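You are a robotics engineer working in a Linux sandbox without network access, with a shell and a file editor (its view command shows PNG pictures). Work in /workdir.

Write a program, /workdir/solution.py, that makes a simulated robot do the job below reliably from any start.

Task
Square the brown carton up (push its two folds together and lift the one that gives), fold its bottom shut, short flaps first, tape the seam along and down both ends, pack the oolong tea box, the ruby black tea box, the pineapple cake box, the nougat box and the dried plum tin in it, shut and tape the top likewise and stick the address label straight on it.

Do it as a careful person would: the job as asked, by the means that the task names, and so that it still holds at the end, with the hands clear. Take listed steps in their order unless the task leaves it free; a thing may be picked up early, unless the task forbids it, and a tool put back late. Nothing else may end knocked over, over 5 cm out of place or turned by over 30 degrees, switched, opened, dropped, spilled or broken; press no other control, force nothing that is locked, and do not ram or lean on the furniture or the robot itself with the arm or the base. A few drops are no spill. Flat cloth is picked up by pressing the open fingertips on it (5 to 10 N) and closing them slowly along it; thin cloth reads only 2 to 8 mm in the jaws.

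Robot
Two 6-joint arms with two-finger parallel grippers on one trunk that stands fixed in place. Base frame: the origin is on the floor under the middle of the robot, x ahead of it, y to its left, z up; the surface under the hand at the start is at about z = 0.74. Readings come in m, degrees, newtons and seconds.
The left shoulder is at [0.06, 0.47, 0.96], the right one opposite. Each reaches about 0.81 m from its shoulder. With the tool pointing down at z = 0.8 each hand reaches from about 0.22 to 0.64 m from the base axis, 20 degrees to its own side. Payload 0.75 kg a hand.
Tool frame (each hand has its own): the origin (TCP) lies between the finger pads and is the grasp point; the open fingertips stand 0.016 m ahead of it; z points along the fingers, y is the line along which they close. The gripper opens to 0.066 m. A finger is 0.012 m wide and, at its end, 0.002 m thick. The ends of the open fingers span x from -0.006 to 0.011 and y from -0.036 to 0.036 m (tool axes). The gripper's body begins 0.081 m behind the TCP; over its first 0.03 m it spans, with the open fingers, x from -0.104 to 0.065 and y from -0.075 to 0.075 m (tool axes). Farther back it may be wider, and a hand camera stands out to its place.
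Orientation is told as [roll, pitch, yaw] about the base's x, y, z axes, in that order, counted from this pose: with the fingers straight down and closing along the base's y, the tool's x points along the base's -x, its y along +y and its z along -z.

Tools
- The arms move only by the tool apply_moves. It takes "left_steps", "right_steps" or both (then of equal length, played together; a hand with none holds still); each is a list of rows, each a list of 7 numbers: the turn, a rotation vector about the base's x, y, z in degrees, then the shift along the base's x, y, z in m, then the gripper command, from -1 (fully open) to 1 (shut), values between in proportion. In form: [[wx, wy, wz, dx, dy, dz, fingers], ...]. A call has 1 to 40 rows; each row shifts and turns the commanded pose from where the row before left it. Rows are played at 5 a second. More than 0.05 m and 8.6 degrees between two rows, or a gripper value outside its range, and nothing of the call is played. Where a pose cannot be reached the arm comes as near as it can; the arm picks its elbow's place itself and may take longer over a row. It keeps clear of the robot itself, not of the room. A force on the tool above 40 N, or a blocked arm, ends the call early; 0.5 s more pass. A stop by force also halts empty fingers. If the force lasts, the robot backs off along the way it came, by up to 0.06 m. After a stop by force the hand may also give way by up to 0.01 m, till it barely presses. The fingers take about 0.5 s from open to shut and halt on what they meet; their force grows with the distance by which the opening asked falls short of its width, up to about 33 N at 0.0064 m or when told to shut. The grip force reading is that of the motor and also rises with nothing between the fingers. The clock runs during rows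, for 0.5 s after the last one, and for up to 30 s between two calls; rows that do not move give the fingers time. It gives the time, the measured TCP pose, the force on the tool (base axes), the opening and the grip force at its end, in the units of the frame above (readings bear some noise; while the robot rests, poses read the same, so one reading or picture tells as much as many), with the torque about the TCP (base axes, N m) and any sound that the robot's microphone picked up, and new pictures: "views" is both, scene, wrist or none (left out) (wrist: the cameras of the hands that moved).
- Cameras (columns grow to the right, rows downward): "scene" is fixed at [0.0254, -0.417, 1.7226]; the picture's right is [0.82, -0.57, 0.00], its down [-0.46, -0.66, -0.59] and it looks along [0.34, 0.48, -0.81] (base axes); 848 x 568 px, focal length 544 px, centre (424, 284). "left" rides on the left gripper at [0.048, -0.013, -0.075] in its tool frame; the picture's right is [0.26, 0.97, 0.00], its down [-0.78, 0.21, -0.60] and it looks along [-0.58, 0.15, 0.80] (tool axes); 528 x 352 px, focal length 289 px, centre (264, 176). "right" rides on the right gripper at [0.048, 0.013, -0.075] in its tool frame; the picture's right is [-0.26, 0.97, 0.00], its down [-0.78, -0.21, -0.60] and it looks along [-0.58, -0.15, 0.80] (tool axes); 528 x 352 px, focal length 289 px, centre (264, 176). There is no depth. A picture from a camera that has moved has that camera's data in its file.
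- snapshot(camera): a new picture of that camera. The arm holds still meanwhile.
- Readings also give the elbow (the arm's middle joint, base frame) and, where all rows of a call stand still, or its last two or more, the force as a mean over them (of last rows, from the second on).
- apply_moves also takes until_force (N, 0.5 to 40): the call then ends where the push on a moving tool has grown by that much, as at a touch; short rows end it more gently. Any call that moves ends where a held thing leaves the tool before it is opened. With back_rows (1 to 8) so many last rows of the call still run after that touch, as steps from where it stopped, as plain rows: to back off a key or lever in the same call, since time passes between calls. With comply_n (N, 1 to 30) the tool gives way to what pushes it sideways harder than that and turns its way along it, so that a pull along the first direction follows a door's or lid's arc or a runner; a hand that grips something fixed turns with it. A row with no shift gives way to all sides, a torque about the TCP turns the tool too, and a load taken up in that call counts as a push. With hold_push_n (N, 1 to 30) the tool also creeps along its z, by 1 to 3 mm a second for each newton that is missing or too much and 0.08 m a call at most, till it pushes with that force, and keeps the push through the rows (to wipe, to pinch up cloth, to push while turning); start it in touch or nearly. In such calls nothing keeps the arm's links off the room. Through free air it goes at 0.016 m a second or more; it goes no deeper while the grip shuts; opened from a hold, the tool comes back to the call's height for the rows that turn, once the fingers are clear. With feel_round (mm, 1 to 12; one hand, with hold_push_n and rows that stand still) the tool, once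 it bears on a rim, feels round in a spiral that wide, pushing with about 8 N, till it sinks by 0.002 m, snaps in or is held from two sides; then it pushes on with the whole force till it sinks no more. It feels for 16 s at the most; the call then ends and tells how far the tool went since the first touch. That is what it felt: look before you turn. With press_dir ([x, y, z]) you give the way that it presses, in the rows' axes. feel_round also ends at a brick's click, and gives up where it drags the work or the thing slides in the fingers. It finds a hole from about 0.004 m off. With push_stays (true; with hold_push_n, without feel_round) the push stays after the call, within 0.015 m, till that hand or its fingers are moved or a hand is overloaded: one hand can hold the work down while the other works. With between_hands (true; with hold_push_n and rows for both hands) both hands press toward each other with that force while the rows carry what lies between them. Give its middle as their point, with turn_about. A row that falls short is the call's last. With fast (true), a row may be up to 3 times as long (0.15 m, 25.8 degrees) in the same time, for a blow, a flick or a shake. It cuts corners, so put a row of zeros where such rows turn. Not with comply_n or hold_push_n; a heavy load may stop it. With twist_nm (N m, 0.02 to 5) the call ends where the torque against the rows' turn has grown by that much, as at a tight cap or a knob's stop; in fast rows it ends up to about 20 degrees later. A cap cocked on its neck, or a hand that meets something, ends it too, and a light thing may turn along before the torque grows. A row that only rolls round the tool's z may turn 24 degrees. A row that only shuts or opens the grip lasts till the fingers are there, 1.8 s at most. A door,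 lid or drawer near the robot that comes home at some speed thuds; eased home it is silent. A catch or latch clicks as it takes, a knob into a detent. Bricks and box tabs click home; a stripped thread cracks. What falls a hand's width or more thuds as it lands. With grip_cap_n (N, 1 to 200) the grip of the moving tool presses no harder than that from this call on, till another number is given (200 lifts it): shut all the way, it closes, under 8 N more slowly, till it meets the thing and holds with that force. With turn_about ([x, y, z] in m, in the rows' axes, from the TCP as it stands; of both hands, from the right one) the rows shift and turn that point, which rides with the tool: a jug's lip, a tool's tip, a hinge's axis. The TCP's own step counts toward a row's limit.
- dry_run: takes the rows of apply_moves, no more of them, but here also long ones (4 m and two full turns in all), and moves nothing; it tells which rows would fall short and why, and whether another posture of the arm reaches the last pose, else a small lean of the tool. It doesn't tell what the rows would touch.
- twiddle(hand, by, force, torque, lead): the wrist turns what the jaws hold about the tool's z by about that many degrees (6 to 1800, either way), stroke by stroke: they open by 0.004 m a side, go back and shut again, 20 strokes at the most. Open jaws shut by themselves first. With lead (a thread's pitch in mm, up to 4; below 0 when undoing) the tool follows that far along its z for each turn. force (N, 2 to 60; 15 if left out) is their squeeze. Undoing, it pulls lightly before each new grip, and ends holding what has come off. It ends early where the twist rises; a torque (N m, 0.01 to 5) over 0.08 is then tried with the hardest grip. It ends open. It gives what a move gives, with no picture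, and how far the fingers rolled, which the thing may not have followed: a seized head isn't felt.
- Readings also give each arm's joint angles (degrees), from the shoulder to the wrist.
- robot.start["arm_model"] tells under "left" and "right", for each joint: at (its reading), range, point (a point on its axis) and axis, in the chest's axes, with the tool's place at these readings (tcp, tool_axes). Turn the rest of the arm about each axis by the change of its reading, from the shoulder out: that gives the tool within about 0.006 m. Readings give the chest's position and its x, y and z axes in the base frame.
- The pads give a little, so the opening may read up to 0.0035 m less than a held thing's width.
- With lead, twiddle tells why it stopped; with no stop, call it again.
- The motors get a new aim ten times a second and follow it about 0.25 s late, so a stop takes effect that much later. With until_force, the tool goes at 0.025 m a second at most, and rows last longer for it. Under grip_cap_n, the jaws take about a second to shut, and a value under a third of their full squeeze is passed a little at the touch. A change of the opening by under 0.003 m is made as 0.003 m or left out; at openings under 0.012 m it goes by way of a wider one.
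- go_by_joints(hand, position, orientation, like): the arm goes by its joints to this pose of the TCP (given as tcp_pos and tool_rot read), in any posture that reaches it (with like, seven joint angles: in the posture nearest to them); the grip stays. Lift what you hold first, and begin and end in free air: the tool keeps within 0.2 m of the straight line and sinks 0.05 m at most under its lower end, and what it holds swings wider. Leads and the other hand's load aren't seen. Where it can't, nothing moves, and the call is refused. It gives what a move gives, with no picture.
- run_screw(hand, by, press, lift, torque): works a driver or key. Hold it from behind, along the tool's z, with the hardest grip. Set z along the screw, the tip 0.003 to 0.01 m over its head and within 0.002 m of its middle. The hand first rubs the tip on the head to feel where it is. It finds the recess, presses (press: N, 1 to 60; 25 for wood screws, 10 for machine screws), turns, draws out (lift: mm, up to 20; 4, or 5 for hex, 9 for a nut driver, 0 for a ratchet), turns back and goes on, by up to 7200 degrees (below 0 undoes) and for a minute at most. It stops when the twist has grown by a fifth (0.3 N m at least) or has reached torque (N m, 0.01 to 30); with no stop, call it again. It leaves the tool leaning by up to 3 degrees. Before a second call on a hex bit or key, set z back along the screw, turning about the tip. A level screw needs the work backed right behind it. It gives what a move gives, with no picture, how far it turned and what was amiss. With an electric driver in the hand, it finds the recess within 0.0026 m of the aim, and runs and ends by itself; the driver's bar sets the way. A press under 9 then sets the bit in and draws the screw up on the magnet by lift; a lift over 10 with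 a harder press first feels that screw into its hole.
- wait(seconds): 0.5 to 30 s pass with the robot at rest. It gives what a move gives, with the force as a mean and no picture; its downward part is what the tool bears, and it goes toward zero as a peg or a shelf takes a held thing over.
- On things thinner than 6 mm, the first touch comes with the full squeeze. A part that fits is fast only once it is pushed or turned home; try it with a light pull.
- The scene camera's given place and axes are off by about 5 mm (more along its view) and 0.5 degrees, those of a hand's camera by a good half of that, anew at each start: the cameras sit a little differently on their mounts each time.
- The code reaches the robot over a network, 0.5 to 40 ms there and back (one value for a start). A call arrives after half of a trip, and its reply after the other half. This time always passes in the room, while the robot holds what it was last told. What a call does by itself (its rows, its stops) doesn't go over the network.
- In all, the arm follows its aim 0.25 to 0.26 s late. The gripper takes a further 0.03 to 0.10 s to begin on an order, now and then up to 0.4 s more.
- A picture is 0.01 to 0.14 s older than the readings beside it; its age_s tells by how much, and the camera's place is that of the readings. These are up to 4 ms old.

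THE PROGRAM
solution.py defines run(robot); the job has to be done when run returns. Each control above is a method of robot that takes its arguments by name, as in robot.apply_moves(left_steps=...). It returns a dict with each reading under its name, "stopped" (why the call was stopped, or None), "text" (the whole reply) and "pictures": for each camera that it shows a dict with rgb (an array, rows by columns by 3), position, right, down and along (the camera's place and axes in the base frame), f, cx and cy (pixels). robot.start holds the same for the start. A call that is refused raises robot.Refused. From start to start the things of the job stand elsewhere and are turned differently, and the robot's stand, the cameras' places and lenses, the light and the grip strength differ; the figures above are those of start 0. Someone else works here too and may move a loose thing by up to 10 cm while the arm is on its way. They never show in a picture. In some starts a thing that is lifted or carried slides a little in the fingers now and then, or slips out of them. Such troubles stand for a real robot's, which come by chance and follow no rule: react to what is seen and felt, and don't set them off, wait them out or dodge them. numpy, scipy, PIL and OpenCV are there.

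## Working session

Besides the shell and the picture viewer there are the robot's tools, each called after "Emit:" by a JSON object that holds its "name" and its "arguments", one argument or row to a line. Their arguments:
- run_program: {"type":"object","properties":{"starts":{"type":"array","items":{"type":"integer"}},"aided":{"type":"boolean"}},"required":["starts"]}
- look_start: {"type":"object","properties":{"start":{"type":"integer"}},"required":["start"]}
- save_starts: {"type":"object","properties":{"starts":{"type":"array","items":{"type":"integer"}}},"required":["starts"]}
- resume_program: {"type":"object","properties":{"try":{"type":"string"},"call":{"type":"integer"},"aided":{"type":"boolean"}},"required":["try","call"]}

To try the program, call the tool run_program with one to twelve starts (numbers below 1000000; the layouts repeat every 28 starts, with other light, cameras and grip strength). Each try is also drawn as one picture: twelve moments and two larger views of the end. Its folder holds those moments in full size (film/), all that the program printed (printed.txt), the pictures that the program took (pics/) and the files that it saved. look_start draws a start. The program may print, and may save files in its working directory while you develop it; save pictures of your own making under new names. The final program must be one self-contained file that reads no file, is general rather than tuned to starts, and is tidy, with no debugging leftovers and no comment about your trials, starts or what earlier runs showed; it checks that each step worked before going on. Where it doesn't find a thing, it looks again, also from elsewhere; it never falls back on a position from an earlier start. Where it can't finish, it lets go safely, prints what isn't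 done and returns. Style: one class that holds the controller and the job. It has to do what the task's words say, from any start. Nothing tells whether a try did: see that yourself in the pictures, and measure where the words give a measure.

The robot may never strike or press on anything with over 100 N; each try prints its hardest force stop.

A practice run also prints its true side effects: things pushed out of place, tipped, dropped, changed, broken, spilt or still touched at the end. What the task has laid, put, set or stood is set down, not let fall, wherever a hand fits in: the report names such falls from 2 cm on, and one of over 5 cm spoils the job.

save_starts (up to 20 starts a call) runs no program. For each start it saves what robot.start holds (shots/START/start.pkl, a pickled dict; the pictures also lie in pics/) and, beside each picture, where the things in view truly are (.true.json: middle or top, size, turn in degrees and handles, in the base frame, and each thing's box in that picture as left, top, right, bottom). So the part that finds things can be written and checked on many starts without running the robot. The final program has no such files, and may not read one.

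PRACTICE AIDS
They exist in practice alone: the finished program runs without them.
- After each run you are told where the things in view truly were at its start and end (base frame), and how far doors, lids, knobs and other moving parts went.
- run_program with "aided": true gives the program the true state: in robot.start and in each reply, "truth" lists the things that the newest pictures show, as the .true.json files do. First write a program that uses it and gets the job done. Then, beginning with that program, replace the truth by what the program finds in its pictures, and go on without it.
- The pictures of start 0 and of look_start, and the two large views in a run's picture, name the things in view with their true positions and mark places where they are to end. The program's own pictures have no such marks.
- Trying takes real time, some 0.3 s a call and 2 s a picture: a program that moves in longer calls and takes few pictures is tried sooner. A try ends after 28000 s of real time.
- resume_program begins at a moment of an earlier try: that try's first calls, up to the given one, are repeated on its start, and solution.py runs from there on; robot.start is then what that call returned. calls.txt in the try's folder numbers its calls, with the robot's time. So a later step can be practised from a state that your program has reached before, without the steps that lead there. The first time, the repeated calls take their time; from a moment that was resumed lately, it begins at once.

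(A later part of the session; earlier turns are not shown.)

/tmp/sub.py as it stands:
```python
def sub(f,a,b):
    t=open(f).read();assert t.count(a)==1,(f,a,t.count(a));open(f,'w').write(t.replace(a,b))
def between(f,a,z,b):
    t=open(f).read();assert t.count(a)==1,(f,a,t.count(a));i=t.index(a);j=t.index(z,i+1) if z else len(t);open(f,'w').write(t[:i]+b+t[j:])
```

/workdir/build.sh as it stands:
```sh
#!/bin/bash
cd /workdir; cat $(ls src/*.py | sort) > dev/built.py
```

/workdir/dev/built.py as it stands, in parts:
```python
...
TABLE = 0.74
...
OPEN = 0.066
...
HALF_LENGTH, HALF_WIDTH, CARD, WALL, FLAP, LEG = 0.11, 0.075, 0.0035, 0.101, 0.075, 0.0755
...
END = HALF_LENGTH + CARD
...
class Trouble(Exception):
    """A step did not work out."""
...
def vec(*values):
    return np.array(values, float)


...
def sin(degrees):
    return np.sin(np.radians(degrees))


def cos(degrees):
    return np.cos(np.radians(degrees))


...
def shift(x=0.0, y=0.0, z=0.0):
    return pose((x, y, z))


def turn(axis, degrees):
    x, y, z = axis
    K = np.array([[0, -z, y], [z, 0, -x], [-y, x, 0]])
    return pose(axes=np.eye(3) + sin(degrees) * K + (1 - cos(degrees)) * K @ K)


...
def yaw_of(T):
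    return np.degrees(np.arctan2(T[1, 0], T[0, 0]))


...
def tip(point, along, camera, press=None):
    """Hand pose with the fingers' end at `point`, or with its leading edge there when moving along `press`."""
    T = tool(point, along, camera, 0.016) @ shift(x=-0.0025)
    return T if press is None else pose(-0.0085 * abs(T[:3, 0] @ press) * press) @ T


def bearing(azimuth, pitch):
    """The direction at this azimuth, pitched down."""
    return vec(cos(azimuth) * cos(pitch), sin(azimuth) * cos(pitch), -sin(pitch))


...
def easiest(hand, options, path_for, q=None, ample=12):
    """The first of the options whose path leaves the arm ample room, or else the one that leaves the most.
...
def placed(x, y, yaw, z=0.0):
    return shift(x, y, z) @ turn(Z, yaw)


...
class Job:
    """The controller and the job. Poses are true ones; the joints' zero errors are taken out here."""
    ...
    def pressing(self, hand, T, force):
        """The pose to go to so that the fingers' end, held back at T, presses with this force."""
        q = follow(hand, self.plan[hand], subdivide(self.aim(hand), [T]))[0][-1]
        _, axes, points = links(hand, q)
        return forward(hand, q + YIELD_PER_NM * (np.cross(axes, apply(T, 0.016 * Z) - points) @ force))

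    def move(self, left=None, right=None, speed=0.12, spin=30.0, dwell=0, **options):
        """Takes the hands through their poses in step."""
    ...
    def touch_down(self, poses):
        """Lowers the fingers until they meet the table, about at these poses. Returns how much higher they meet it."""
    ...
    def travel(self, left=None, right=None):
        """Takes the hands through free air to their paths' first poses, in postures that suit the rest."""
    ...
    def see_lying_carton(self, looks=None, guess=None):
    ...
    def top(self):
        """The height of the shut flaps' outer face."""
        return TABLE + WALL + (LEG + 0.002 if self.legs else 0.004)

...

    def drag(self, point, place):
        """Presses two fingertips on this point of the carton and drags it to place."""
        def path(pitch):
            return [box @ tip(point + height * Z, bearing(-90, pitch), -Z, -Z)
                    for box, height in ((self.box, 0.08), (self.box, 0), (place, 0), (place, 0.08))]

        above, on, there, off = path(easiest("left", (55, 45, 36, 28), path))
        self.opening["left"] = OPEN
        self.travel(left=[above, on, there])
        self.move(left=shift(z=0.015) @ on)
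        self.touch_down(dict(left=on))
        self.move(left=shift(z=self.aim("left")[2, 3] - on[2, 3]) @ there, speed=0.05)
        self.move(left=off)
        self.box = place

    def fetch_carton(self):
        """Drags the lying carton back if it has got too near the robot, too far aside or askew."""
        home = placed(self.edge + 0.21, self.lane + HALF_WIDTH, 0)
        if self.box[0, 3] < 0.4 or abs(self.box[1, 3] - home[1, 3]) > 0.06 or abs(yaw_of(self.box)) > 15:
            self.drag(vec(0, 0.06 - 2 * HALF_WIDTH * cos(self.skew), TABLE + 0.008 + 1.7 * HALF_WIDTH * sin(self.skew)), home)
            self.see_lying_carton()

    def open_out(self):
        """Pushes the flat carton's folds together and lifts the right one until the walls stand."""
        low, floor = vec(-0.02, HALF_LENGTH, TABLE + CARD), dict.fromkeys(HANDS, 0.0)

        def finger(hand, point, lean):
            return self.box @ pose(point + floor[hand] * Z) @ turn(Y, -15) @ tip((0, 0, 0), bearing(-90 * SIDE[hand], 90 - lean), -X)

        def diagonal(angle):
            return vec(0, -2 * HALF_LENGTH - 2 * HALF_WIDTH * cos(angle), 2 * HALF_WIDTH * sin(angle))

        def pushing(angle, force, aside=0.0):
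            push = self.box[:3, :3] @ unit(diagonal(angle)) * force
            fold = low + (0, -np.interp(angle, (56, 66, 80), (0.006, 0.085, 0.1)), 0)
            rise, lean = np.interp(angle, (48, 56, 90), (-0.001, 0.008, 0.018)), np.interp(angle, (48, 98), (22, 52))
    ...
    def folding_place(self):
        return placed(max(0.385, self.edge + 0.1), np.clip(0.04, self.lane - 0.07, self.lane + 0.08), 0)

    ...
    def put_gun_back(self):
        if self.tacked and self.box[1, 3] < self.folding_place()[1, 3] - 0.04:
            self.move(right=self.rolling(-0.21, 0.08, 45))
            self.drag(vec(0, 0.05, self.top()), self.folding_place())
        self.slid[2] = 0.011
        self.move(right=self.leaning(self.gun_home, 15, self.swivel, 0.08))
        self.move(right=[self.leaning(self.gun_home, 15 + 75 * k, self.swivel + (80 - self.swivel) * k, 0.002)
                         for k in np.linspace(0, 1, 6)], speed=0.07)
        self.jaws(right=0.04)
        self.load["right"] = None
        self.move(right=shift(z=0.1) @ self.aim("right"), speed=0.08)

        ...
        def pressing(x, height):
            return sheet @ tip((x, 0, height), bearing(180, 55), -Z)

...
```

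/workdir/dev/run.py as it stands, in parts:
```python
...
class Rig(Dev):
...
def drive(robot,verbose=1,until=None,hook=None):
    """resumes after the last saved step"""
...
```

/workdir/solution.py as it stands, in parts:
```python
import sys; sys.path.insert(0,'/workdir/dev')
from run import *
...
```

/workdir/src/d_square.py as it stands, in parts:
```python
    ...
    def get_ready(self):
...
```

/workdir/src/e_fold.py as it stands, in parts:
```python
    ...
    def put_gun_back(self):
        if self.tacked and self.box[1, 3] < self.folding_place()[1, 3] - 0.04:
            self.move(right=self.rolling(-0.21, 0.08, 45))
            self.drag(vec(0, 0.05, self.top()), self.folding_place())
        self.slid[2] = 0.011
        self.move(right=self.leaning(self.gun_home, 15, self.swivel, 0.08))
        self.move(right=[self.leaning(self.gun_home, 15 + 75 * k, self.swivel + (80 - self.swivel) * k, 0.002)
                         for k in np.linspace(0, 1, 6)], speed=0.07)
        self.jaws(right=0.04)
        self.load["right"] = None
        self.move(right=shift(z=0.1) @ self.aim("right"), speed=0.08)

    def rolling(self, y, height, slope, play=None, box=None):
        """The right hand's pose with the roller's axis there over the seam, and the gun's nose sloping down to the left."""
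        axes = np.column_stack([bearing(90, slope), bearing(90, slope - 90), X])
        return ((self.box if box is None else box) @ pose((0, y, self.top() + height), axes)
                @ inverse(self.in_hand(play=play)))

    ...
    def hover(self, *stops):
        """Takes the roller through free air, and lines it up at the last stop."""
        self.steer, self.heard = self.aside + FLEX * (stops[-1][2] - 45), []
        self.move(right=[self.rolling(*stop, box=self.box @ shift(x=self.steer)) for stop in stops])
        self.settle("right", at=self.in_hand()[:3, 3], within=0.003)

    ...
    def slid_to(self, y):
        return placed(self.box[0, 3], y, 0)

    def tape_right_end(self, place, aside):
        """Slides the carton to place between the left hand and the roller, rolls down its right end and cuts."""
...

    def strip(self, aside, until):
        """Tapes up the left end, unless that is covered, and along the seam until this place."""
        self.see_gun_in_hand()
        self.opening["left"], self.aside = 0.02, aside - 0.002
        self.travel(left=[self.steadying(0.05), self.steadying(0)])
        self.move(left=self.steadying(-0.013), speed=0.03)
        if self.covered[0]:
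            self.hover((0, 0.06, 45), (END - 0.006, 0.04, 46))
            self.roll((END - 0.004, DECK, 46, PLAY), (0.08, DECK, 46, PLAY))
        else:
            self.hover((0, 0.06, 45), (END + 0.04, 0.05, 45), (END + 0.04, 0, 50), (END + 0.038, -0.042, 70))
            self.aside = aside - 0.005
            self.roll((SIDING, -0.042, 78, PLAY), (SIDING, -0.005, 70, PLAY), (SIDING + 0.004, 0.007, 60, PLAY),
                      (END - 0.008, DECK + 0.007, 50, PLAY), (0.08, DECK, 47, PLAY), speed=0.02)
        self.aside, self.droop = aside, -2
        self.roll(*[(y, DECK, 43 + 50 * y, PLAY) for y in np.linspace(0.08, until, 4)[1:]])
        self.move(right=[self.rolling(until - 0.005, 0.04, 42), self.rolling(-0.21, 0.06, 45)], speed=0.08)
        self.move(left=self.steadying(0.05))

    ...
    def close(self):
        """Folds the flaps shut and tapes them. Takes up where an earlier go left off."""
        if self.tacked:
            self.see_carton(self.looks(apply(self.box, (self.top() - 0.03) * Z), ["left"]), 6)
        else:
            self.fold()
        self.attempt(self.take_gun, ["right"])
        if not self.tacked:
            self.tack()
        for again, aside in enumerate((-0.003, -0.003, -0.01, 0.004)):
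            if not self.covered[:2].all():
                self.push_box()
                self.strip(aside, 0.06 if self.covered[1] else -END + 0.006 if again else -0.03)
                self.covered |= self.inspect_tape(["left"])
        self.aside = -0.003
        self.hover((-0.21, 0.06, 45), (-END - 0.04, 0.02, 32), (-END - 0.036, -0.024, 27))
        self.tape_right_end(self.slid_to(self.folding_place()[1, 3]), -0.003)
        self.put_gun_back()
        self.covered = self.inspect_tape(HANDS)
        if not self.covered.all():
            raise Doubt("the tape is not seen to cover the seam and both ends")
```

```bash
cd /workdir; cat dev/sub.py; cat > /tmp/e.py <<'EOF'
import sys; sys.path.insert(0,'/workdir/dev')
from sub import *
f='src/d_square.py'
between(f,'    def drag(self, point, place):','    def open_out(self):','''    def drag(self, point, place):
        """Presses two fingertips on this point of the carton and drags it to place."""
        def path(pitch):
            return [box @ tip(point + height * Z, bearing(-90, pitch), -Z, -Z)
                    for box, height in ((self.box, 0.08), (self.box, 0), (place, 0), (place, 0.08))]

        above, on, there, off = path(easiest("left", (55, 45, 36, 28), path))
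        self.opening["left"] = OPEN
        self.travel(left=[above, on, there])
        self.move(left=shift(z=0.015) @ on)
        floor = shift(z=self.touch_down(dict(left=on))["left"])
        self.move(left=[self.pressing("left", floor @ T, -9 * Z) for T in (on, there)], speed=0.05)
        self.move(left=off)
        self.box = place

    def fetch_carton(self):
        """Brings the lying carton back if it has got out of place: drags a flat one, and pushes an opened one by a flap."""
        home = placed(self.edge + 0.21, self.lane + HALF_WIDTH, 0)
        for _ in range(2):
            near, astray = self.box[0, 3] < 0.4, abs(self.box[1, 3] - home[1, 3]) > 0.06 or abs(yaw_of(self.box)) > 15
            if self.skew < 24 and (near or astray):
                self.drag(vec(0, -HALF_WIDTH, TABLE + 2 * CARD), home)
            elif near:
                edge = vec(-WALL / 2 - FLAP, -HALF_WIDTH * cos(self.skew), TABLE + 2 * HALF_WIDTH * sin(self.skew) - 0.012)
                path = [shift(x, 0, z) @ self.box @ tip(edge, -Z, -X, X) for way in [0.425 - self.box[0, 3]]
                        for x, z in ((-0.02, 0.08), (-0.02, 0), (way, 0), (way - 0.02, 0.08))]
                self.opening["left"] = OPEN
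                self.travel(left=path)
                self.move(left=path[1:], speed=0.05)
                self.box[0, 3] = 0.425
            else:
                return
            self.see_lying_carton()

''')
sub('src/e_fold.py','self.drag(vec(0, 0.05, self.top()), self.folding_place())','self.drag(vec(0, 0, self.top()), self.folding_place())')
EOF
python3 /tmp/e.py; ./build.sh; sed -n '/def fetch_carton/,/def open_out/p' dev/built.py; cat solution.py
```

```text
def sub(f,a,b):
    t=open(f).read();assert t.count(a)==1,(f,a,t.count(a));open(f,'w').write(t.replace(a,b))
def between(f,a,z,b):
    t=open(f).read();assert t.count(a)==1,(f,a,t.count(a));i=t.index(a);j=t.index(z,i+1) if z else len(t);open(f,'w').write(t[:i]+b+t[j:])
    def fetch_carton(self):
        """Brings the lying carton back if it has got out of place: drags a flat one, and pushes an opened one by a flap."""
        home = placed(self.edge + 0.21, self.lane + HALF_WIDTH, 0)
        for _ in range(2):
            near, astray = self.box[0, 3] < 0.4, abs(self.box[1, 3] - home[1, 3]) > 0.06 or abs(yaw_of(self.box)) > 15
            if self.skew < 24 and (near or astray):
                self.drag(vec(0, -HALF_WIDTH, TABLE + 2 * CARD), home)
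            elif near:
                edge = vec(-WALL / 2 - FLAP, -HALF_WIDTH * cos(self.skew), TABLE + 2 * HALF_WIDTH * sin(self.skew) - 0.012)
                path = [shift(x, 0, z) @ self.box @ tip(edge, -Z, -X, X) for way in [0.425 - self.box[0, 3]]
                        for x, z in ((-0.02, 0.08), (-0.02, 0), (way, 0), (way - 0.02, 0.08))]
                self.opening["left"] = OPEN
                self.travel(left=path)
                self.move(left=path[1:], speed=0.05)
                self.box[0, 3] = 0.425
            else:
                return
            self.see_lying_carton()

    def open_out(self):
import sys; sys.path.insert(0,'/workdir/dev')
from run import *
def run(robot):
    def hook(b):
        if robot.start['time_s']>1: return
        old=b.get_ready
        def ready():
            old();b.verbose=2;b.see_lying_carton()
            b.drag(vec(0,0.06-2*HALF_WIDTH,TABLE+.0125),b.box@shift(-.06,.0)@turn(Z,8))
        b.get_ready=ready
    drive(robot,2,'square',hook)
```

```bash
cd /workdir; cat > /tmp/e.py <<'EOF'
import sys; sys.path.insert(0,'/workdir/dev')
from sub import *
f='src/d_square.py'
between(f,'    def fetch_carton(self):','    def open_out(self):','''    def shove(self, way):
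        """Pushes the opened carton this far away from the robot, by the edge of its back flap."""
        edge = vec(-WALL / 2 - FLAP, -HALF_WIDTH * cos(self.skew), TABLE + 2 * HALF_WIDTH * sin(self.skew) - 0.012)
        path = [shift(x, 0, z) @ self.box @ tip(edge, -Z, -X, X) for x, z in ((-0.02, 0.08), (-0.02, 0), (way, 0), (way - 0.02, 0.08))]
        self.opening["left"] = OPEN
        self.travel(left=path)
        self.move(left=path[1:], speed=0.05)
        self.box = shift(x=way) @ self.box

    def fetch_carton(self):
        """Brings the lying carton back if it has got too near the robot or, while it is flat, too far aside or askew."""
        home = placed(self.edge + 0.21, self.lane + HALF_WIDTH, 0)
        for _ in range(2):
            near, astray = self.box[0, 3] < 0.4, abs(self.box[1, 3] - home[1, 3]) > 0.06 or abs(yaw_of(self.box)) > 15
            if self.skew < 24 and (near or astray):
                self.drag(vec(0, -HALF_WIDTH, TABLE + 2 * CARD), home)
            elif near:
                self.shove(0.425 - self.box[0, 3])
            else:
                return
            self.see_lying_carton()

''')
EOF
python3 /tmp/e.py; ./build.sh; cat > solution.py <<'EOF'
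import sys; sys.path.insert(0,'/workdir/dev')
from run import *
def run(robot):
    flat=abs(robot.start['left_tcp_pos'][0])>0
    n=[0,0]
    def ready(s):
        Job.get_ready(s);s.verbose=2;s.see_lying_carton()
        s.drag(vec(0,-HALF_WIDTH,TABLE+2*CARD),s.box@shift(-.045,.0)@turn(Z,3));s.see_lying_carton()
    def fetch(s):
        n[0]+=1
        if n[0]>1 or s.lane>0.05: Job.fetch_carton(s)
    def strip(s,*a):
        Job.strip(s,*a);n[1]+=1
        if n[1]==1: raise Trouble('test')
    Rig.get_ready=ready;Rig.fetch_carton=fetch;Rig.strip=strip
    drive(robot,2,'closed')
EOF
```

```text
(no output)
```

Emit:
{"name": "run_program", "arguments": {
  "starts": [57,44],
  "aided": true
}}

```text
start 57: the program ran to its end; ended at 528 s after 462 calls; force stops 4, the hardest at 56 N; side effects: parcel gun is still touched; picture: runs/101_start57/film.png
truly, at the start (base frame, m): brown carton middle [0.423, 0.102, 0.742], turned -90.0 degrees; oolong tea box middle [0.517, 0.412, 0.766], turned -102.0 degrees; brown carton inside top [0.378, 0.103, 0.818], turned -90.0 degrees; ruby black tea box middle [0.498, 0.32, 0.766], turned -102.0 degrees; pineapple cake box middle [0.406, 0.434, 0.764], turned -102.0 degrees; nougat box middle [0.387, 0.342, 0.764], turned -102.0 degrees; dried plum tin middle [0.302, 0.408, 0.766], turned -102.0 degrees; address label middle [0.444, -0.442, 0.815], turned -74.0 degrees; brown carton back bottom flap middle [0.333, -0.047, 0.751], turned to 0.0 degrees (shut 90.0, open 0.0); brown carton back wall middle [0.422, -0.047, 0.751], turned to 178.0 degrees (shut 90.0, open 0.0); brown carton front bottom flap middle [0.334, 0.103, 0.742], turned to 0.0 degrees (shut 90.0, open 0.0); brown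 carton left bottom flap middle [0.338, 0.138, 0.748], turned to 0.0 degrees (shut 90.0, open 0.0); brown carton left wall middle [0.423, 0.138, 0.748], turned to 2.0 degrees (shut 90.0, open 0.0); brown carton back top flap middle [0.511, -0.048, 0.751], turned to 0.0 degrees (shut 90.0, open 0.0); brown carton front top flap middle [0.511, 0.102, 0.742], turned to 0.0 degrees (shut 90.0, open 0.0); brown carton left top flap middle [0.508, 0.137, 0.748], turned to 0.0 degrees (shut 90.0, open 0.0)
truly, at the end (base frame, m): brown carton middle [0.254, -0.082, 0.866], turned -121.0 degrees; oolong tea box middle [0.517, 0.412, 0.766], turned -102.0 degrees; brown carton inside top [0.32, -0.122, 0.911], turned -121.0 degrees; ruby black tea box middle [0.498, 0.32, 0.766], turned -102.0 degrees; pineapple cake box middle [0.406, 0.434, 0.764], turned -102.0 degrees; nougat box middle [0.387, 0.342, 0.764], turned -102.0 degrees; dried plum tin middle [0.302, 0.408, 0.766], turned -102.0 degrees; address label middle [0.444, -0.442, 0.815], turned -74.0 degrees; red tape gun middle [0.304, -0.305, 1.285], turned 29.0 degrees; brown carton front bottom flap middle [0.287, -0.102, 0.917], turned to 90.3 degrees (shut 90.0, open 0.0); brown carton left bottom flap middle [0.361, -0.057, 0.913], turned to 90.0 degrees (shut 90.0, open 0.0); brown carton back bottom flap middle [0.356, -0.137, 0.917], turned to 90.2 degrees (shut 90.0, open 0.0); brown carton left wall middle [0.38, -0.024, 0.866], turned to 92.3 degrees (shut 90.0, open 0.0); brown carton right bottom flap middle [0.282, -0.182, 0.913], turned to 90.0 degrees (shut 90.0, open 0.0); brown carton back wall middle [0.389, -0.157, 0.866], turned to 87.7 degrees (shut 90.0, open 0.0); brown carton right wall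 middle [0.263, -0.215, 0.866], turned to 92.3 degrees (shut 90.0, open 0.0)
truly, parts that move: brown carton back bottom flap turns from 90 (shut) to 0 (open) degrees: 0 at the start, -7.6 to 90.3 on the way, 90.2 at the end; brown carton back wall turns from 90 (shut) to 0 (open) degrees: 178 at the start, 45 to 178 on the way, 87.7 at the end; brown carton front bottom flap turns from 90 (shut) to 0 (open) degrees: 0 at the start, -0.8 to 90.3 on the way, 90.3 at the end; brown carton left bottom flap turns from 90 (shut) to 0 (open) degrees: 0 at the start, 0 to 133.5 on the way, 90 at the end; brown carton left wall turns from 90 (shut) to 0 (open) degrees: 2 at the start, 2 to 135 on the way, 92.3 at the end; brown carton back top flap turns from 90 (shut) to 0 (open) degrees: 0 at the start, -0.1 to 2.5 on the way, 1.9 at the end; brown carton front top flap turns from 90 (shut) to 0 (open) degrees: 0 at the start, -0.8 to 2.1 on the way, 1.4 at the end; brown carton left top flap turns from 90 (shut) to 0 (open) degrees: 0 at the start, -0.2 to 0 on the way, -0.2 at the end

start 44: the program ran to its end; ended at 607 s after 541 calls; force stops 0; side effects: none; picture: runs/101_start44/film.png
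truly, at the start (base frame, m): brown carton middle [0.42, 0.205, 0.742], turned -90.0 degrees; oolong tea box middle [0.534, 0.521, 0.766], turned -93.0 degrees; brown carton inside top [0.375, 0.205, 0.818], turned -90.0 degrees; ruby black tea box middle [0.53, 0.427, 0.766], turned -93.0 degrees; pineapple cake box middle [0.421, 0.527, 0.764], turned -93.0 degrees; nougat box middle [0.417, 0.433, 0.764], turned -93.0 degrees; dried plum tin middle [0.322, 0.484, 0.766], turned -93.0 degrees; address label middle [0.361, -0.33, 0.815], turned -103.0 degrees; label feeder middle [0.387, -0.336, 0.777], turned -103.0 degrees; brown carton left bottom flap middle [0.335, 0.24, 0.748], turned to 0.0 degrees (shut 90.0, open 0.0); white parts board middle [0.434, 0.479, 0.743], turned -93.0 degrees; brown carton left wall middle [0.42, 0.24, 0.748], turned to 2.0 degrees (shut 90.0, open 0.0); brown carton front bottom flap middle [0.331, 0.205, 0.742], turned to 0.0 degrees (shut 90.0, open 0.0); brown carton left top flap middle [0.505, 0.24, 0.748], turned to 0.0 degrees (shut 90.0, open 0.0); red tape gun middle [0.423, -0.159, 0.769], turned 2.0 degrees; brown carton front top flap middle [0.509, 0.205, 0.742], turned to 0.0 degrees (shut 90.0, open 0.0)
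truly, at the end (base frame, m): brown carton middle [0.287, 0.06, 0.866], turned -93.0 degrees; oolong tea box middle [0.534, 0.521, 0.766], turned -93.0 degrees; brown carton inside top [0.364, 0.056, 0.911], turned -93.0 degrees; ruby black tea box middle [0.53, 0.427, 0.766], turned -93.0 degrees; pineapple cake box middle [0.421, 0.527, 0.764], turned -93.0 degrees; nougat box middle [0.417, 0.433, 0.764], turned -93.0 degrees; dried plum tin middle [0.322, 0.484, 0.766], turned -93.0 degrees; address label middle [0.361, -0.33, 0.815], turned -103.0 degrees; brown carton left bottom flap middle [0.37, 0.133, 0.913], turned to 89.9 degrees (shut 90.0, open 0.0); brown carton right bottom flap middle [0.358, -0.014, 0.913], turned to 90.0 degrees (shut 90.0, open 0.0); brown carton right wall middle [0.358, -0.052, 0.866], turned to 92.4 degrees (shut 90.0, open 0.0); brown carton left wall middle [0.37, 0.171, 0.866], turned to 92.4 degrees (shut 90.0, open 0.0); brown carton front bottom flap middle [0.325, 0.058, 0.917], turned to 90.3 degrees (shut 90.0, open 0.0); brown carton back bottom flap middle [0.403, 0.061, 0.917], turned to 90.1 degrees (shut 90.0, open 0.0); brown carton right top flap middle [0.358, -0.053, 0.782], turned to -1.2 degrees (shut 90.0, open 0.0); brown carton left top flap middle [0.37, 0.171, 0.782], turned to -0.3 degrees (shut 90.0, open 0.0)
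truly, parts that move: brown carton left bottom flap turns from 90 (shut) to 0 (open) degrees: 0 at the start, -7.1 to 133.7 on the way, 89.9 at the end; brown carton left wall turns from 90 (shut) to 0 (open) degrees: 2 at the start, 2 to 135 on the way, 92.4 at the end; brown carton front bottom flap turns from 90 (shut) to 0 (open) degrees: 0 at the start, -5.2 to 90.3 on the way, 90.3 at the end; brown carton left top flap turns from 90 (shut) to 0 (open) degrees: 0 at the start, -0.3 to 0 on the way, -0.3 at the end; brown carton front top flap turns from 90 (shut) to 0 (open) degrees: 0 at the start, -1.6 to 1.4 on the way, 1.1 at the end; brown carton right bottom flap turns from 90 (shut) to 0 (open) degrees: -0 at the start, -7.1 to 133.3 on the way, 90 at the end; brown carton back bottom flap turns from 90 (shut) to 0 (open) degrees: 0 at the start, -7.6 to 90.3 on the way, 90.1 at the end; brown carton back wall turns from 90 (shut) to 0 (open) degrees: 178 at the start, 45 to 178 on the way, 87.6 at the end
```

```bash
cd /workdir; for r in 101_start57 101_start44; do echo == $r; grep -nE "FAILED|^#|   taped|SAVED|drag|shove" runs/$r/out.txt | cut -c1-220; done
```

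```text
== 101_start57
13:[42] 99s drag l:(426,35,783) e(2,0,1) r(0,0,0) F(-4,2,2) w66 
20:[56] 106s drag l:(388,41,772) e(14,-5,22) r(-2,-2,1) F(8,-3,7) w66 
22:[58] 108s drag l:(382,35,845) e(-2,-1,-2) r(0,0,0) F(0,0,-3) w66 
26:SAVED ready call 65
80:SAVED opened call 138
88:SAVED stood call 152
99:SAVED square call 169
135:SAVED folded call 217
255:# trying again: test
256:#   line [1685, 1397]
269:[350] 419s drag l:(384,-122,953) e(2,1,1) r(0,0,0) F(1,0,2) w66 
280:[372] 432s drag l:(380,57,910) e(0,0,-2) r(0,0,0) F(4,-4,-2) w66 
281:[374] 434s drag l:(386,53,1015) e(1,1,-2) r(0,0,0) F(0,0,-3) w66 
286:# trying again: stopped in row 30 (right hand): the force on the tool passed its limit at 48 N (the readings are from after the stop); the commanded pose is now the measured one
287:#   line [1685, 1236, 1266, 655, 686]
294:# trying again: stopped in row 28 (right hand): the force on the tool passed its limit at 56 N (the readings are from after the stop); the commanded pose is now the measured one
295:#   line [1685, 1236, 1266, 655, 686]
302:# trying again: stopped in row 28 (right hand): the force on the tool passed its limit at 56 N (the readings are from after the stop); the commanded pose is now the measured one
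303:#   line [1685, 1236, 1266, 655, 686]
310:# trying again: stopped in row 30 (right hand): the force on the tool passed its limit at 48 N (the readings are from after the stop); the commanded pose is now the measured one
311:#   line [1685, 1391, 1685, 1236, 1266, 655, 686]
328:# trying again: the right hand cannot reach
329:#   line [1685, 1236, 1262, 653]
333:# trying again: the right hand cannot reach
334:#   line [1685, 1236, 1262, 653]
338:# trying again: the right hand cannot reach
339:#   line [1685, 1236, 1262, 653]
343:# trying again: the right hand cannot reach
344:#   line [1685, 1391, 1685, 1236, 1262, 653]
352:# trying again: the right hand cannot reach
353:#   line [1685, 1236, 1262, 653]
357:# trying again: the right hand cannot reach
358:#   line [1685, 1236, 1262, 653]
362:# trying again: the right hand cannot reach
363:#   line [1685, 1236, 1262, 653]
367:FAILED closed Trouble('the right hand cannot reach') line [1685, 1391, 1685, 1236, 1262, 653]
== 101_start44
13:[42] 96s drag l:(425,140,783) e(3,1,1) r(0,0,0) F(-3,1,2) w66 
18:[52] 101s drag l:(384,144,774) e(11,-2,15) r(-1,-2,1) F(7,-2,6) w66 
20:[54] 102s drag l:(380,141,844) e(-1,1,-3) r(0,0,0) F(0,0,-3) w66 
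24:SAVED ready call 61
27:[68] 114s drag l:(386,142,783) e(4,0,1) r(0,0,0) F(-2,2,2) w66 
32:[78] 119s drag l:(415,137,774) e(1,-9,17) r(-1,-2,-1) F(-12,2,18) w65 
34:[80] 120s drag l:(423,141,846) e(-1,2,0) r(0,0,0) F(-1,1,-3) w66 
86:SAVED opened call 148
96:SAVED stood call 163
115:SAVED square call 197
150:SAVED folded call 247
268:# trying again: test
269:#   line [1685, 1397]
282:[381] 440s drag l:(385,-97,954) e(-2,0,1) r(0,0,0) F(0,-2,2) w66 
293:[403] 452s drag l:(378,70,939) e(-2,-7,22) r(-2,-2,0) F(4,-8,10) w66 
295:[405] 453s drag l:(386,72,1016) e(1,0,-1) r(0,0,0) F(-1,-1,-3) w66 
379:   taped ####### ########################### .......
411:   taped ####### ########################### #######
412:SAVED closed call 541
```

View /workdir/runs/101_start57/film.png

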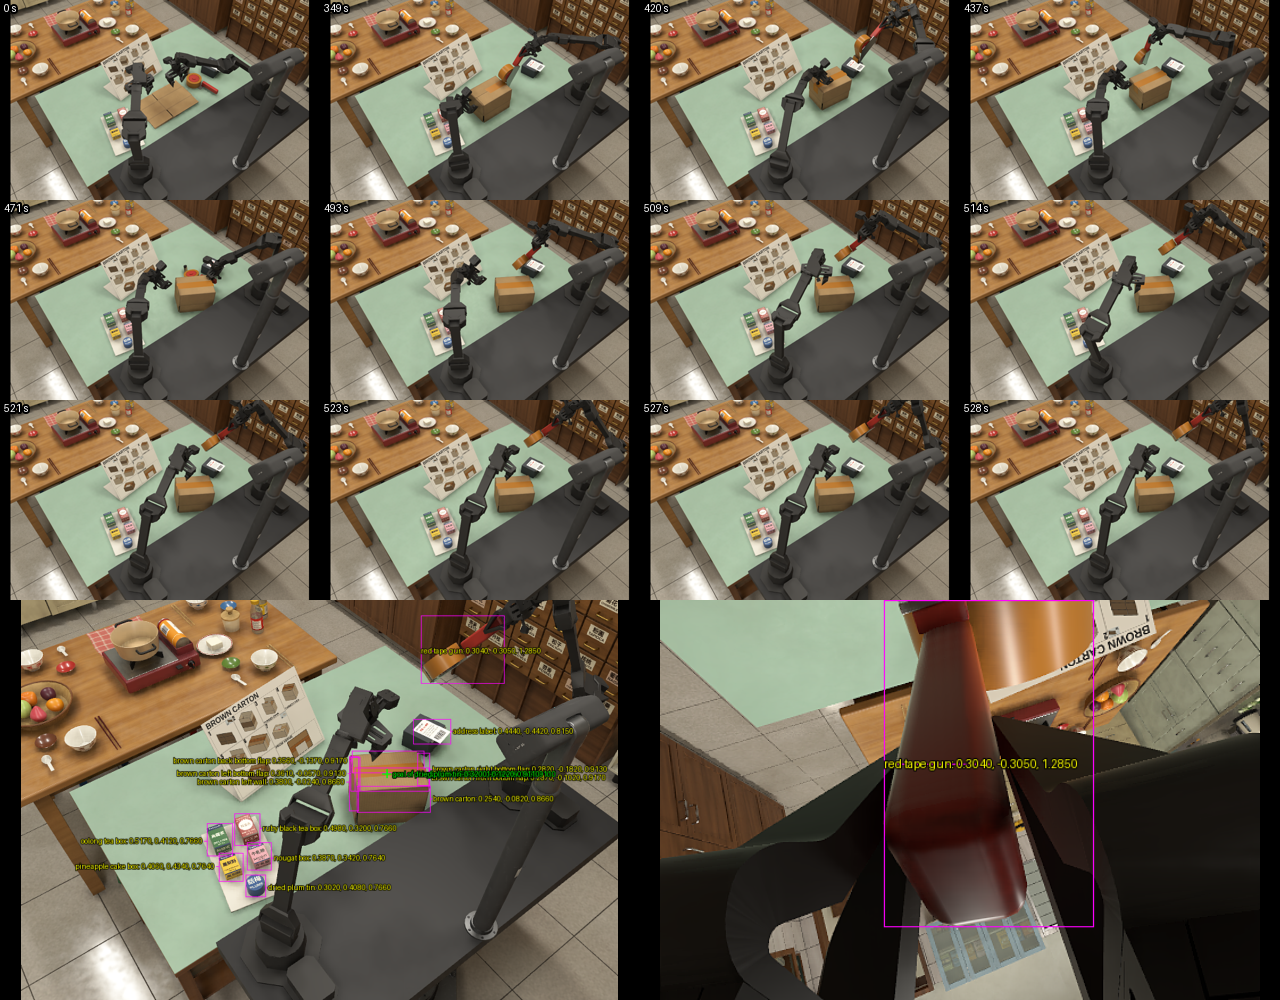

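```bash
cd /workdir; sed -n 8,45p runs/101_start57/out.txt | cut -c1-200; echo ...; sed -n 74,90p runs/101_start57/out.txt | cut -c1-200; echo ...; sed -n 250,296p runs/101_start57/out.txt | cut -c1-200; echo; sed -n 280,300p runs/101_start44/out.txt | cut -c1-200
```

```text
  swing left (-4,-25,115,-1,90,-1)
  swing right (5,-25,115,0,90,4)
   fit7 card n3 (425,103,0,2) q0.78 sd(0,0,0,0)
       Kw=178 lw=2 
   fit8 card n3 (425,103,0,2) q0.78 sd(0,0,0,0)
[42] 99s drag l:(426,35,783) e(2,0,1) r(0,0,0) F(-4,2,2) w66 
[44] 100s touch_down l:(427,35,776) e(2,0,2) r(0,0,0) F(-4,3,2) w66 
[46] 101s touch_down l:(427,35,774) e(2,0,1) r(0,0,0) F(-4,3,2) w66 
[48] 102s touch_down l:(427,35,773) e(2,0,2) r(0,0,0) F(-3,3,2) w66 
[50] 102s touch_down l:(427,35,772) e(2,-1,2) r(0,0,0) F(-3,4,3) w66 
[52] 103s touch_down l:(427,35,771) e(3,-1,3) r(0,0,0) F(-4,3,5) w66 
[54] 104s touch_down l:(428,34,772) e(3,-1,5) r(0,0,0) F(-5,4,7) w66 
[56] 106s drag l:(388,41,772) e(14,-5,22) r(-2,-2,1) F(8,-3,7) w66 
       carton(387,106,742,-89,0) 
[58] 108s drag l:(382,35,845) e(-2,-1,-2) r(0,0,0) F(0,0,-3) w66 
       carton(382,107,742,-90,0) 
   fit9 card n3 (384,107,0,2) q0.76 sd(0,0,0,0)
   fit10 card n3 (384,107,0,2) q0.76 sd(0,0,0,0)
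SAVED ready call 65
   fit11 card n3 (384,107,0,2) q0.78 sd(0,0,0,0)
   fit12 card n3 (384,107,0,2) q0.78 sd(0,0,0,0)
[72] 120s approach l:(362,233,790) e(0,2,0) r(0,0,0) F(2,-1,2) w0 r:(363,-173,791) e(-1,0,1) r(0,0,0) F(2,0,2) w0 
   fit13 card n3 (385,108,1,2) q0.69 sd(1,0,0,0)
       rw=2 
   fit14 card n3 (385,108,1,2) q0.69 sd(1,0,0,0)
[79] 124s touch_down l:(361,233,765) e(0,2,0) r(0,0,0) F(0,-1,2) w0 r:(368,-173,767) e(1,0,1) r(0,0,0) F(-3,-2,2) w0 
[81] 124s touch_down l:(361,233,763) e(0,2,0) r(0,0,0) F(2,-2,2) w0 r:(369,-172,765) e(2,0,1) r(0,0,0) F(-2,-2,2) w0 
[83] 125s touch_down l:(361,234,761) e(0,2,-1) r(0,0,0) F(0,0,3) w0 r:(369,-172,764) e(2,0,1) r(0,0,0) F(-3,-2,1) w0 
[85] 126s touch_down l:(361,234,760) e(0,2,-1) r(0,0,0) F(1,0,1) w0 r:(369,-172,762) e(2,0,1) r(0,0,0) F(-2,-2,2) w0 
[87] 127s touch_down l:(362,232,759) e(1,1,0) r(0,0,0) F(-3,2,3) w0 r:(369,-172,761) e(2,0,1) r(0,0,0) F(-2,-3,2) w0 
[89] 128s touch_down l:(363,232,758) e(2,0,0) r(0,0,0) F(-3,2,3) w0 r:(369,-172,759) e(2,1,1) r(0,0,0) F(-3,-3,2) w0 
[91] 128s touch_down l:(363,231,758) e(2,0,2) r(0,0,0) F(-4,3,6) w0 r:(369,-172,759) e(2,1,2) r(0,0,0) F(-4,-4,5) w0 
[93] 129s touch_down l:(364,231,758) e(3,0,3) r(0,0,0) F(-7,6,11) w0 r:(369,-172,759) e(3,1,4) r(0,0,0) F(-7,-7,10) w0 
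[95] 132s open_out l:(362,219,759) e(0,2,-1) r(0,0,0) F(0,1,1) w0 r:(367,-163,760) e(-1,-2,-2) r(0,0,0) F(3,2,-4) w0 
       carton(381,103,742,-89,0) 
[97] 133s open_out l:(365,220,759) e(5,15,-5) r(1,0,2) F(-1,19,0) w0 r:(371,-162,762) e(1,-16,-10) r(-2,1,0) F(-1,-18,-2) w0 
       carton(388,103,743,-90,0) 
[99] 135s open_out l:(367,219,760) e(8,24,-8) r(2,0,3) F(-2,29,-1) w0 r:(375,-162,764) e(3,-29,-16) r(-4,2,-1) F(-2,-31,-2) w0 
...
       carton(402,97,742,-94,0) Kw=130 lw=50 rw=50 
[129] 153s open_out l:(363,221,758) e(1,2,-1) r(0,0,0) F(1,-1,1) w0 r:(368,-133,845) e(2,0,0) r(0,0,0) F(1,1,1) w0 
       Kw=136 lw=44 rw=44 
[131] 157s open_out l:(364,232,897) e(2,1,-1) r(0,0,0) F(0,0,-4) w0 r:(367,-158,963) e(1,1,-1) r(0,0,0) F(0,1,-4) w0 
   fit15 card n3 (405,97,-4,44) q0.66 sd(1,0,0,0)
   fit16 card n3 (405,97,-4,44) q0.66 sd(1,0,0,0)
SAVED opened call 138
[141] 170s stand_up l:(268,53,898) e(0,-1,0) r(0,0,0) F(0,-2,2) w66 
[143] 173s stand_up l:(334,48,900) e(1,0,-1) r(0,0,0) F(-2,0,-4) w66 
       carton(413,96,755,-94,6) 
[146] 182s stand_up l:(396,19,972) e(-1,-2,3) r(0,0,0) F(5,-5,1) w2 
       carton(262,54,877,-91,95) Kbf=4 Ktf=2 Kw=125 lw=55 rw=55 
   fit17 card n2 (326,12,-1,54,8,-2,-3,5) q0.64 sd(1,1,0,1,1,2,1,1)
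   fit18 card n2 (327,12,-1,55,8,-1,-2,4) q0.63 sd(1,1,0,1,1,2,1,1)
SAVED stood call 152
[154] 191s through l:(388,20,972) e(-1,-1,3) r(0,0,0) F(6,-6,2) w2 r:(264,8,972) e(0,1,2) r(0,0,0) F(-3,-4,-2) w50 
       carton(257,54,870,-91,92) Kbf=2 
...
  [332] !! heard: rip, snap
[332] 404s strip r:(371,-489,1172) e(0,-1,1) r(0,0,0) F(-3,2,-7) w22 
       GUN (19,-193,970) phi=45 bank=0 skew=-2 | b=-25 p=-1.5 in(106,-39,229)
[334] 406s strip l:(338,-59,985) e(-3,-2,-1) r(0,0,-1) F(0,0,-3) w20 
       carton(301,-130,866,-95,90) GUN (19,-195,970) phi=45 bank=0 skew=-2 | b=-25 p=-1.4 in(106,-38,230)
# trying again: test
#   line [1685, 1397]
       GUN (19,-195,970) phi=45 bank=0 skew=-2 | b=-25 p=-1.4 in(106,-38,230)
[337] 408s withdraw l:(308,-34,1034) e(-1,-1,-1) r(0,0,0) F(0,-1,-3) w20 
       GUN (19,-195,972) phi=44 bank=0 skew=-3 | b=-25 p=-0.9 in(107,-37,229)
  swing left (-74,12,92,54,37,-25)
[340] 410s withdraw r:(370,-490,1192) e(0,-1,1) r(-1,0,0) F(-3,3,-7) w22 
       GUN (18,-196,989) phi=45 bank=0 skew=-3 | b=-25 p=-1.2 in(107,-38,229)
  swing right (-34,-20,98,52,95,-13)
   fit35 card n2 (382,-134,-5,89,87,85,92,89) q0.74 sd(1,1,0,1,3,2,6,3)
       GUN (17,-196,997) phi=47 bank=2 skew=-2 | b=-25 p=-1.7 in(106,-39,230)
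   fit36 card n2 (382,-134,-5,90,87,85,92,89) q0.75 sd(0,1,0,1,3,2,6,3)
       GUN (17,-196,997) phi=47 bank=2 skew=-2 | b=-25 p=-1.7 in(106,-39,230)
[347] 416s put_gun_back r:(350,-494,1187) e(1,-2,-4) r(0,0,0) F(4,-2,-2) w22 
[350] 419s drag l:(384,-122,953) e(2,1,1) r(0,0,0) F(1,0,2) w66 
[352] 420s touch_down l:(384,-122,946) e(1,1,1) r(0,0,0) F(2,-2,2) w66 
[354] 421s touch_down l:(384,-121,944) e(1,2,1) r(0,0,0) F(1,-1,2) w66 
[356] 422s touch_down l:(384,-122,941) e(1,1,-1) r(0,0,0) F(0,1,3) w66 
[358] 422s touch_down l:(384,-122,940) e(1,1,0) r(0,0,0) F(0,0,2) w66 
[360] 423s touch_down l:(384,-122,938) e(2,1,-1) r(0,0,0) F(0,-1,2) w66 
[362] 424s touch_down l:(384,-122,937) e(2,1,-1) r(0,0,0) F(-1,1,2) w66 
[364] 425s touch_down l:(385,-122,936) e(2,1,1) r(0,0,0) F(0,1,3) w66 
[366] 425s touch_down l:(385,-123,936) e(2,0,2) r(0,0,0) F(1,-1,4) w66 
[368] 426s touch_down l:(385,-123,936) e(2,0,3) r(0,0,0) F(1,-2,4) w66 
[370] 427s touch_down l:(385,-123,936) e(2,0,5) r(-1,0,0) F(2,-2,4) w66 
[372] 432s drag l:(380,57,910) e(0,0,-2) r(0,0,0) F(4,-4,-2) w66 
[374] 434s drag l:(386,53,1015) e(1,1,-2) r(0,0,0) F(0,0,-3) w66 
[376] 437s put_gun_back r:(547,-258,1064) e(0,0,-7) r(-1,1,0) F(-5,-4,-7) w22 
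  [378] !! stopped in row 30 (right hand): the force on the tool passed its limit at 48 N (the readings are from after the stop); the commanded pose is now the measured one
[378] 444s put_gun_back r:(352,-286,851) e(0,0,0) r(0,0,0) F(0,0,5) w22 
       carton(274,-106,867,-110,90) 
# trying again: stopped in row 30 (right hand): the force on the tool passed its limit at 48 N (the readings are from after the stop); the commanded pose is now the measured one
#   line [1685, 1236, 1266, 655, 686]
[381] 448s withdraw r:(353,-283,1120) e(0,3,0) r(0,0,1) F(-4,-2,-8) w22 
       carton(255,-91,866,-120,90) 
  swing right (35,-17,95,-5,80,26)
[384] 451s put_gun_back r:(545,-260,1064) e(-2,-2,-8) r(-1,1,0) F(-5,-2,-7) w22 
  [386] !! stopped in row 28 (right hand): the force on the tool passed its limit at 56 N (the readings are from after the stop); the commanded pose is now the measured one
[386] 457s put_gun_back r:(357,-289,863) e(0,0,0) r(0,0,0) F(0,0,3) w22 
# trying again: stopped in row 28 (right hand): the force on the tool passed its limit at 56 N (the readings are from after the stop); the commanded pose is now the measured one
#   line [1685, 1236, 1266, 655, 686]
[389] 462s withdraw r:(357,-286,1120) e(0,3,0) r(0,0,0) F(-4,-3,-7) w22 

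       GUN (6,-208,999) phi=47 bank=3 skew=0 | b=-36 p=-0.9 in(141,-40,202)
[378] 436s put_gun_back r:(364,-467,1188) e(-1,-2,-4) r(-1,0,1) F(0,0,-1) w22 
[381] 440s drag l:(385,-97,954) e(-2,0,1) r(0,0,0) F(0,-2,2) w66 
[383] 440s touch_down l:(386,-96,947) e(-1,0,1) r(0,0,0) F(0,-2,2) w66 
[385] 441s touch_down l:(386,-96,945) e(-1,0,1) r(0,0,0) F(1,-1,3) w66 
[387] 442s touch_down l:(386,-96,943) e(-1,0,0) r(0,0,0) F(0,0,2) w66 
[389] 443s touch_down l:(386,-96,942) e(-1,1,1) r(-1,0,0) F(1,-1,3) w66 
[391] 443s touch_down l:(386,-96,941) e(0,1,1) r(-1,0,0) F(1,-1,3) w66 
[393] 444s touch_down l:(387,-96,940) e(0,1,2) r(-1,0,0) F(0,1,3) w66 
[395] 445s touch_down l:(387,-96,939) e(0,0,3) r(-1,0,0) F(0,1,4) w66 
[397] 446s touch_down l:(387,-97,939) e(0,0,4) r(-1,0,0) F(0,2,3) w66 
[399] 446s touch_down l:(388,-97,939) e(1,0,6) r(-1,0,0) F(-2,2,4) w66 
[401] 447s touch_down l:(388,-97,939) e(1,0,7) r(-1,0,0) F(-2,3,4) w66 
[403] 452s drag l:(378,70,939) e(-2,-7,22) r(-2,-2,0) F(4,-8,10) w66 
       carton(297,57,866,-91,90) 
[405] 453s drag l:(386,72,1016) e(1,0,-1) r(0,0,0) F(-1,-1,-3) w66 
       carton(298,63,866,-91,90) 
[407] 457s put_gun_back r:(543,-173,1065) e(-4,-1,-8) r(-1,1,0) F(-6,-5,-6) w22 
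[409] 464s put_gun_back r:(324,-178,781) e(2,0,-1) r(0,0,0) F(-3,-3,1) w22 
[412] 467s put_gun_back r:(323,-179,882) e(0,-2,0) r(0,0,0) F(0,-2,-3) w40 
   fit43 scarlet n2 (333,-178,3,3) q0.78 sd(1,1,0,1)
```

```bash
cd /workdir; cat > /tmp/e.py <<'EOF'
import sys; sys.path.insert(0,'/workdir/dev')
from sub import *
f='src/e_fold.py'
sub(f,'''            self.move(right=self.rolling(-0.21, 0.08, 45))
            self.drag(vec(0, 0, self.top()), self.folding_place())
''','''            self.push_box_back()
''')
sub(f,'''        self.aside = -0.003
        self.hover((-0.21, 0.06, 45), (-END - 0.04, 0.02, 32), (-END - 0.036, -0.024, 27))
        self.tape_right_end(self.slid_to(self.folding_place()[1, 3]), -0.003)
        self.put_gun_back()
''','''        self.push_box_back()
        self.put_gun_back()
''')
sub(f,'''    def strip(self, aside, until):''','''    def push_box_back(self):
        """Pushes the carton back to the left with the roller, off the gun's place, and tapes its right end once more."""
        self.aside = -0.003
        self.hover((-0.21, 0.06, 45), (-END - 0.04, 0.02, 32), (-END - 0.036, -0.024, 27))
        self.tape_right_end(self.slid_to(self.folding_place()[1, 3]), self.aside)

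    def strip(self, aside, until):''')
f='src/d_square.py'
between(f,'    def drag(self, point, place):','        above, on, there, off','''    def drag(self, place):
        """Presses two fingertips on the flat carton and drags it to place."""
        def path(pitch):
            return [box @ tip((0, -HALF_WIDTH, TABLE + 2 * CARD + height), bearing(-90, pitch), -Z, -Z)
                    for box, height in ((self.box, 0.08), (self.box, 0), (place, 0), (place, 0.08))]

''')
sub(f,'self.drag(vec(0, -HALF_WIDTH, TABLE + 2 * CARD), home)','self.drag(home)')
EOF
python3 /tmp/e.py; ./build.sh; cat > solution.py <<'EOF'
import sys; sys.path.insert(0,'/workdir/dev')
from run import *
def run(robot):
    n=[0,0]
    def fetch(s):
        if s.skew>24: s.shove(.025);s.see_lying_carton()
    def strip(s,*a):
        Job.strip(s,*a);n[1]+=1
        if n[1]==1: raise Trouble('test')
    Rig.fetch_carton=fetch;Rig.strip=strip
    drive(robot,dict(stood=2,closed=2),'closed')
EOF
```

```text
(no output)
```

Emit:
{"name": "run_program", "arguments": {
  "starts": [57],
  "aided": true
}}

```text
start 57: the program ran to its end; ended at 612 s after 464 calls; force stops 0; side effects: none; picture: runs/102_start57/film.png
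truly, at the start (base frame, m): brown carton middle [0.423, 0.102, 0.742], turned -90.0 degrees; oolong tea box middle [0.517, 0.412, 0.766], turned -102.0 degrees; brown carton inside top [0.378, 0.103, 0.818], turned -90.0 degrees; ruby black tea box middle [0.498, 0.32, 0.766], turned -102.0 degrees; pineapple cake box middle [0.406, 0.434, 0.764], turned -102.0 degrees; nougat box middle [0.387, 0.342, 0.764], turned -102.0 degrees; dried plum tin middle [0.302, 0.408, 0.766], turned -102.0 degrees; address label middle [0.444, -0.442, 0.815], turned -74.0 degrees; brown carton back bottom flap middle [0.333, -0.047, 0.751], turned to 0.0 degrees (shut 90.0, open 0.0); brown carton back wall middle [0.422, -0.047, 0.751], turned to 178.0 degrees (shut 90.0, open 0.0); brown carton front bottom flap middle [0.334, 0.103, 0.742], turned to 0.0 degrees (shut 90.0, open 0.0); brown carton left bottom flap middle [0.338, 0.138, 0.748], turned to 0.0 degrees (shut 90.0, open 0.0); brown carton left wall middle [0.423, 0.138, 0.748], turned to 2.0 degrees (shut 90.0, open 0.0); brown carton back top flap middle [0.511, -0.048, 0.751], turned to 0.0 degrees (shut 90.0, open 0.0); brown carton front top flap middle [0.511, 0.102, 0.742], turned to 0.0 degrees (shut 90.0, open 0.0); brown carton left top flap middle [0.508, 0.137, 0.748], turned to 0.0 degrees (shut 90.0, open 0.0)
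truly, at the end (base frame, m): brown carton middle [0.289, 0.041, 0.866], turned -93.0 degrees; oolong tea box middle [0.517, 0.412, 0.766], turned -102.0 degrees; brown carton inside top [0.366, 0.036, 0.911], turned -93.0 degrees; ruby black tea box middle [0.498, 0.32, 0.766], turned -102.0 degrees; pineapple cake box middle [0.406, 0.434, 0.764], turned -102.0 degrees; nougat box middle [0.387, 0.342, 0.764], turned -102.0 degrees; address label middle [0.444, -0.442, 0.815], turned -74.0 degrees; brown carton left bottom flap middle [0.372, 0.113, 0.913], turned to 89.9 degrees (shut 90.0, open 0.0); brown carton right bottom flap middle [0.36, -0.034, 0.913], turned to 89.9 degrees (shut 90.0, open 0.0); brown carton left wall middle [0.372, 0.151, 0.866], turned to 92.4 degrees (shut 90.0, open 0.0); brown carton right wall middle [0.36, -0.072, 0.866], turned to 92.4 degrees (shut 90.0, open 0.0); brown carton front bottom flap middle [0.327, 0.039, 0.917], turned to 90.2 degrees (shut 90.0, open 0.0); brown carton back bottom flap middle [0.405, 0.041, 0.917], turned to 90.0 degrees (shut 90.0, open 0.0); brown carton right top flap middle [0.36, -0.073, 0.782], turned to -0.8 degrees (shut 90.0, open 0.0); brown carton left top flap middle [0.372, 0.152, 0.782], turned to -0.3 degrees (shut 90.0, open 0.0); red tape gun middle [0.405, -0.257, 0.769], turned 15.0 degrees
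truly, parts that move: brown carton back bottom flap turns from 90 (shut) to 0 (open) degrees: 0 at the start, -7.7 to 90.3 on the way, 90 at the end; brown carton back wall turns from 90 (shut) to 0 (open) degrees: 178 at the start, 45 to 178 on the way, 87.6 at the end; brown carton front bottom flap turns from 90 (shut) to 0 (open) degrees: 0 at the start, -2.4 to 90.3 on the way, 90.2 at the end; brown carton left bottom flap turns from 90 (shut) to 0 (open) degrees: 0 at the start, -3.2 to 133.2 on the way, 89.9 at the end; brown carton left wall turns from 90 (shut) to 0 (open) degrees: 2 at the start, 2 to 135 on the way, 92.4 at the end; brown carton back top flap turns from 90 (shut) to 0 (open) degrees: 0 at the start, 0 to 3.2 on the way, 2 at the end; brown carton front top flap turns from 90 (shut) to 0 (open) degrees: 0 at the start, -0.9 to 1.4 on the way, 0.9 at the end; brown carton left top flap turns from 90 (shut) to 0 (open) degrees: 0 at the start, -0.4 to 0 on the way, -0.3 at the end
```

```bash
cd /workdir; r=102_start57; grep -nE "FAILED|^#|   taped|SAVED" runs/$r/out.txt | cut -c1-200; grep -n -B3 -A8 shove runs/$r/out.txt | cut -c1-200
```

```text
8:SAVED ready call 34
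48:SAVED opened call 79
60:SAVED stood call 102
75:SAVED square call 127
111:SAVED folded call 177
230:# trying again: test
231:#   line [1688, 1402]
346:   taped ####### ########################### .......
379:   taped ####### ########################### #######
380:SAVED closed call 464
46-       carton(439,93,742,-94,0) Kw=137 lw=43 rw=43 
47-   fit12 card n3 (442,92,-4,44) q0.63 sd(1,0,0,0)
48-SAVED opened call 79
49:[81] 146s shove l:(311,47,927) e(-1,0,0) r(0,0,0) F(-1,1,-3) w66 
50-       carton(463,95,742,-94,0) Kw=139 lw=41 rw=41 
51-   fit13 card n3 (466,94,-4,42) q0.68 sd(0,1,0,0)
52-   fit14 card n3 (466,94,-4,42) q0.67 sd(0,1,0,0)
53-[90] 159s stand_up l:(328,52,895) e(-1,1,2) r(0,0,0) F(1,0,1) w66 
54-[93] 162s stand_up l:(394,45,893) e(1,-1,-4) r(1,0,0) F(1,0,-2) w66 
55-       carton(474,93,753,-94,6) 
56-[96] 171s stand_up l:(396,22,970) e(1,0,2) r(0,0,0) F(5,-5,3) w2 
57-       carton(263,55,879,-91,96) Kbf=5 Ktf=3 Kw=127 lw=53 rw=53 
```

```bash
cd /workdir; ./build.sh; cp dev/built.py solution.py; mkdir -p keep; cp solution.py keep/v103.py; python3 -c "import ast;ast.parse(open('solution.py').read())"
```

```text
(no output)
```

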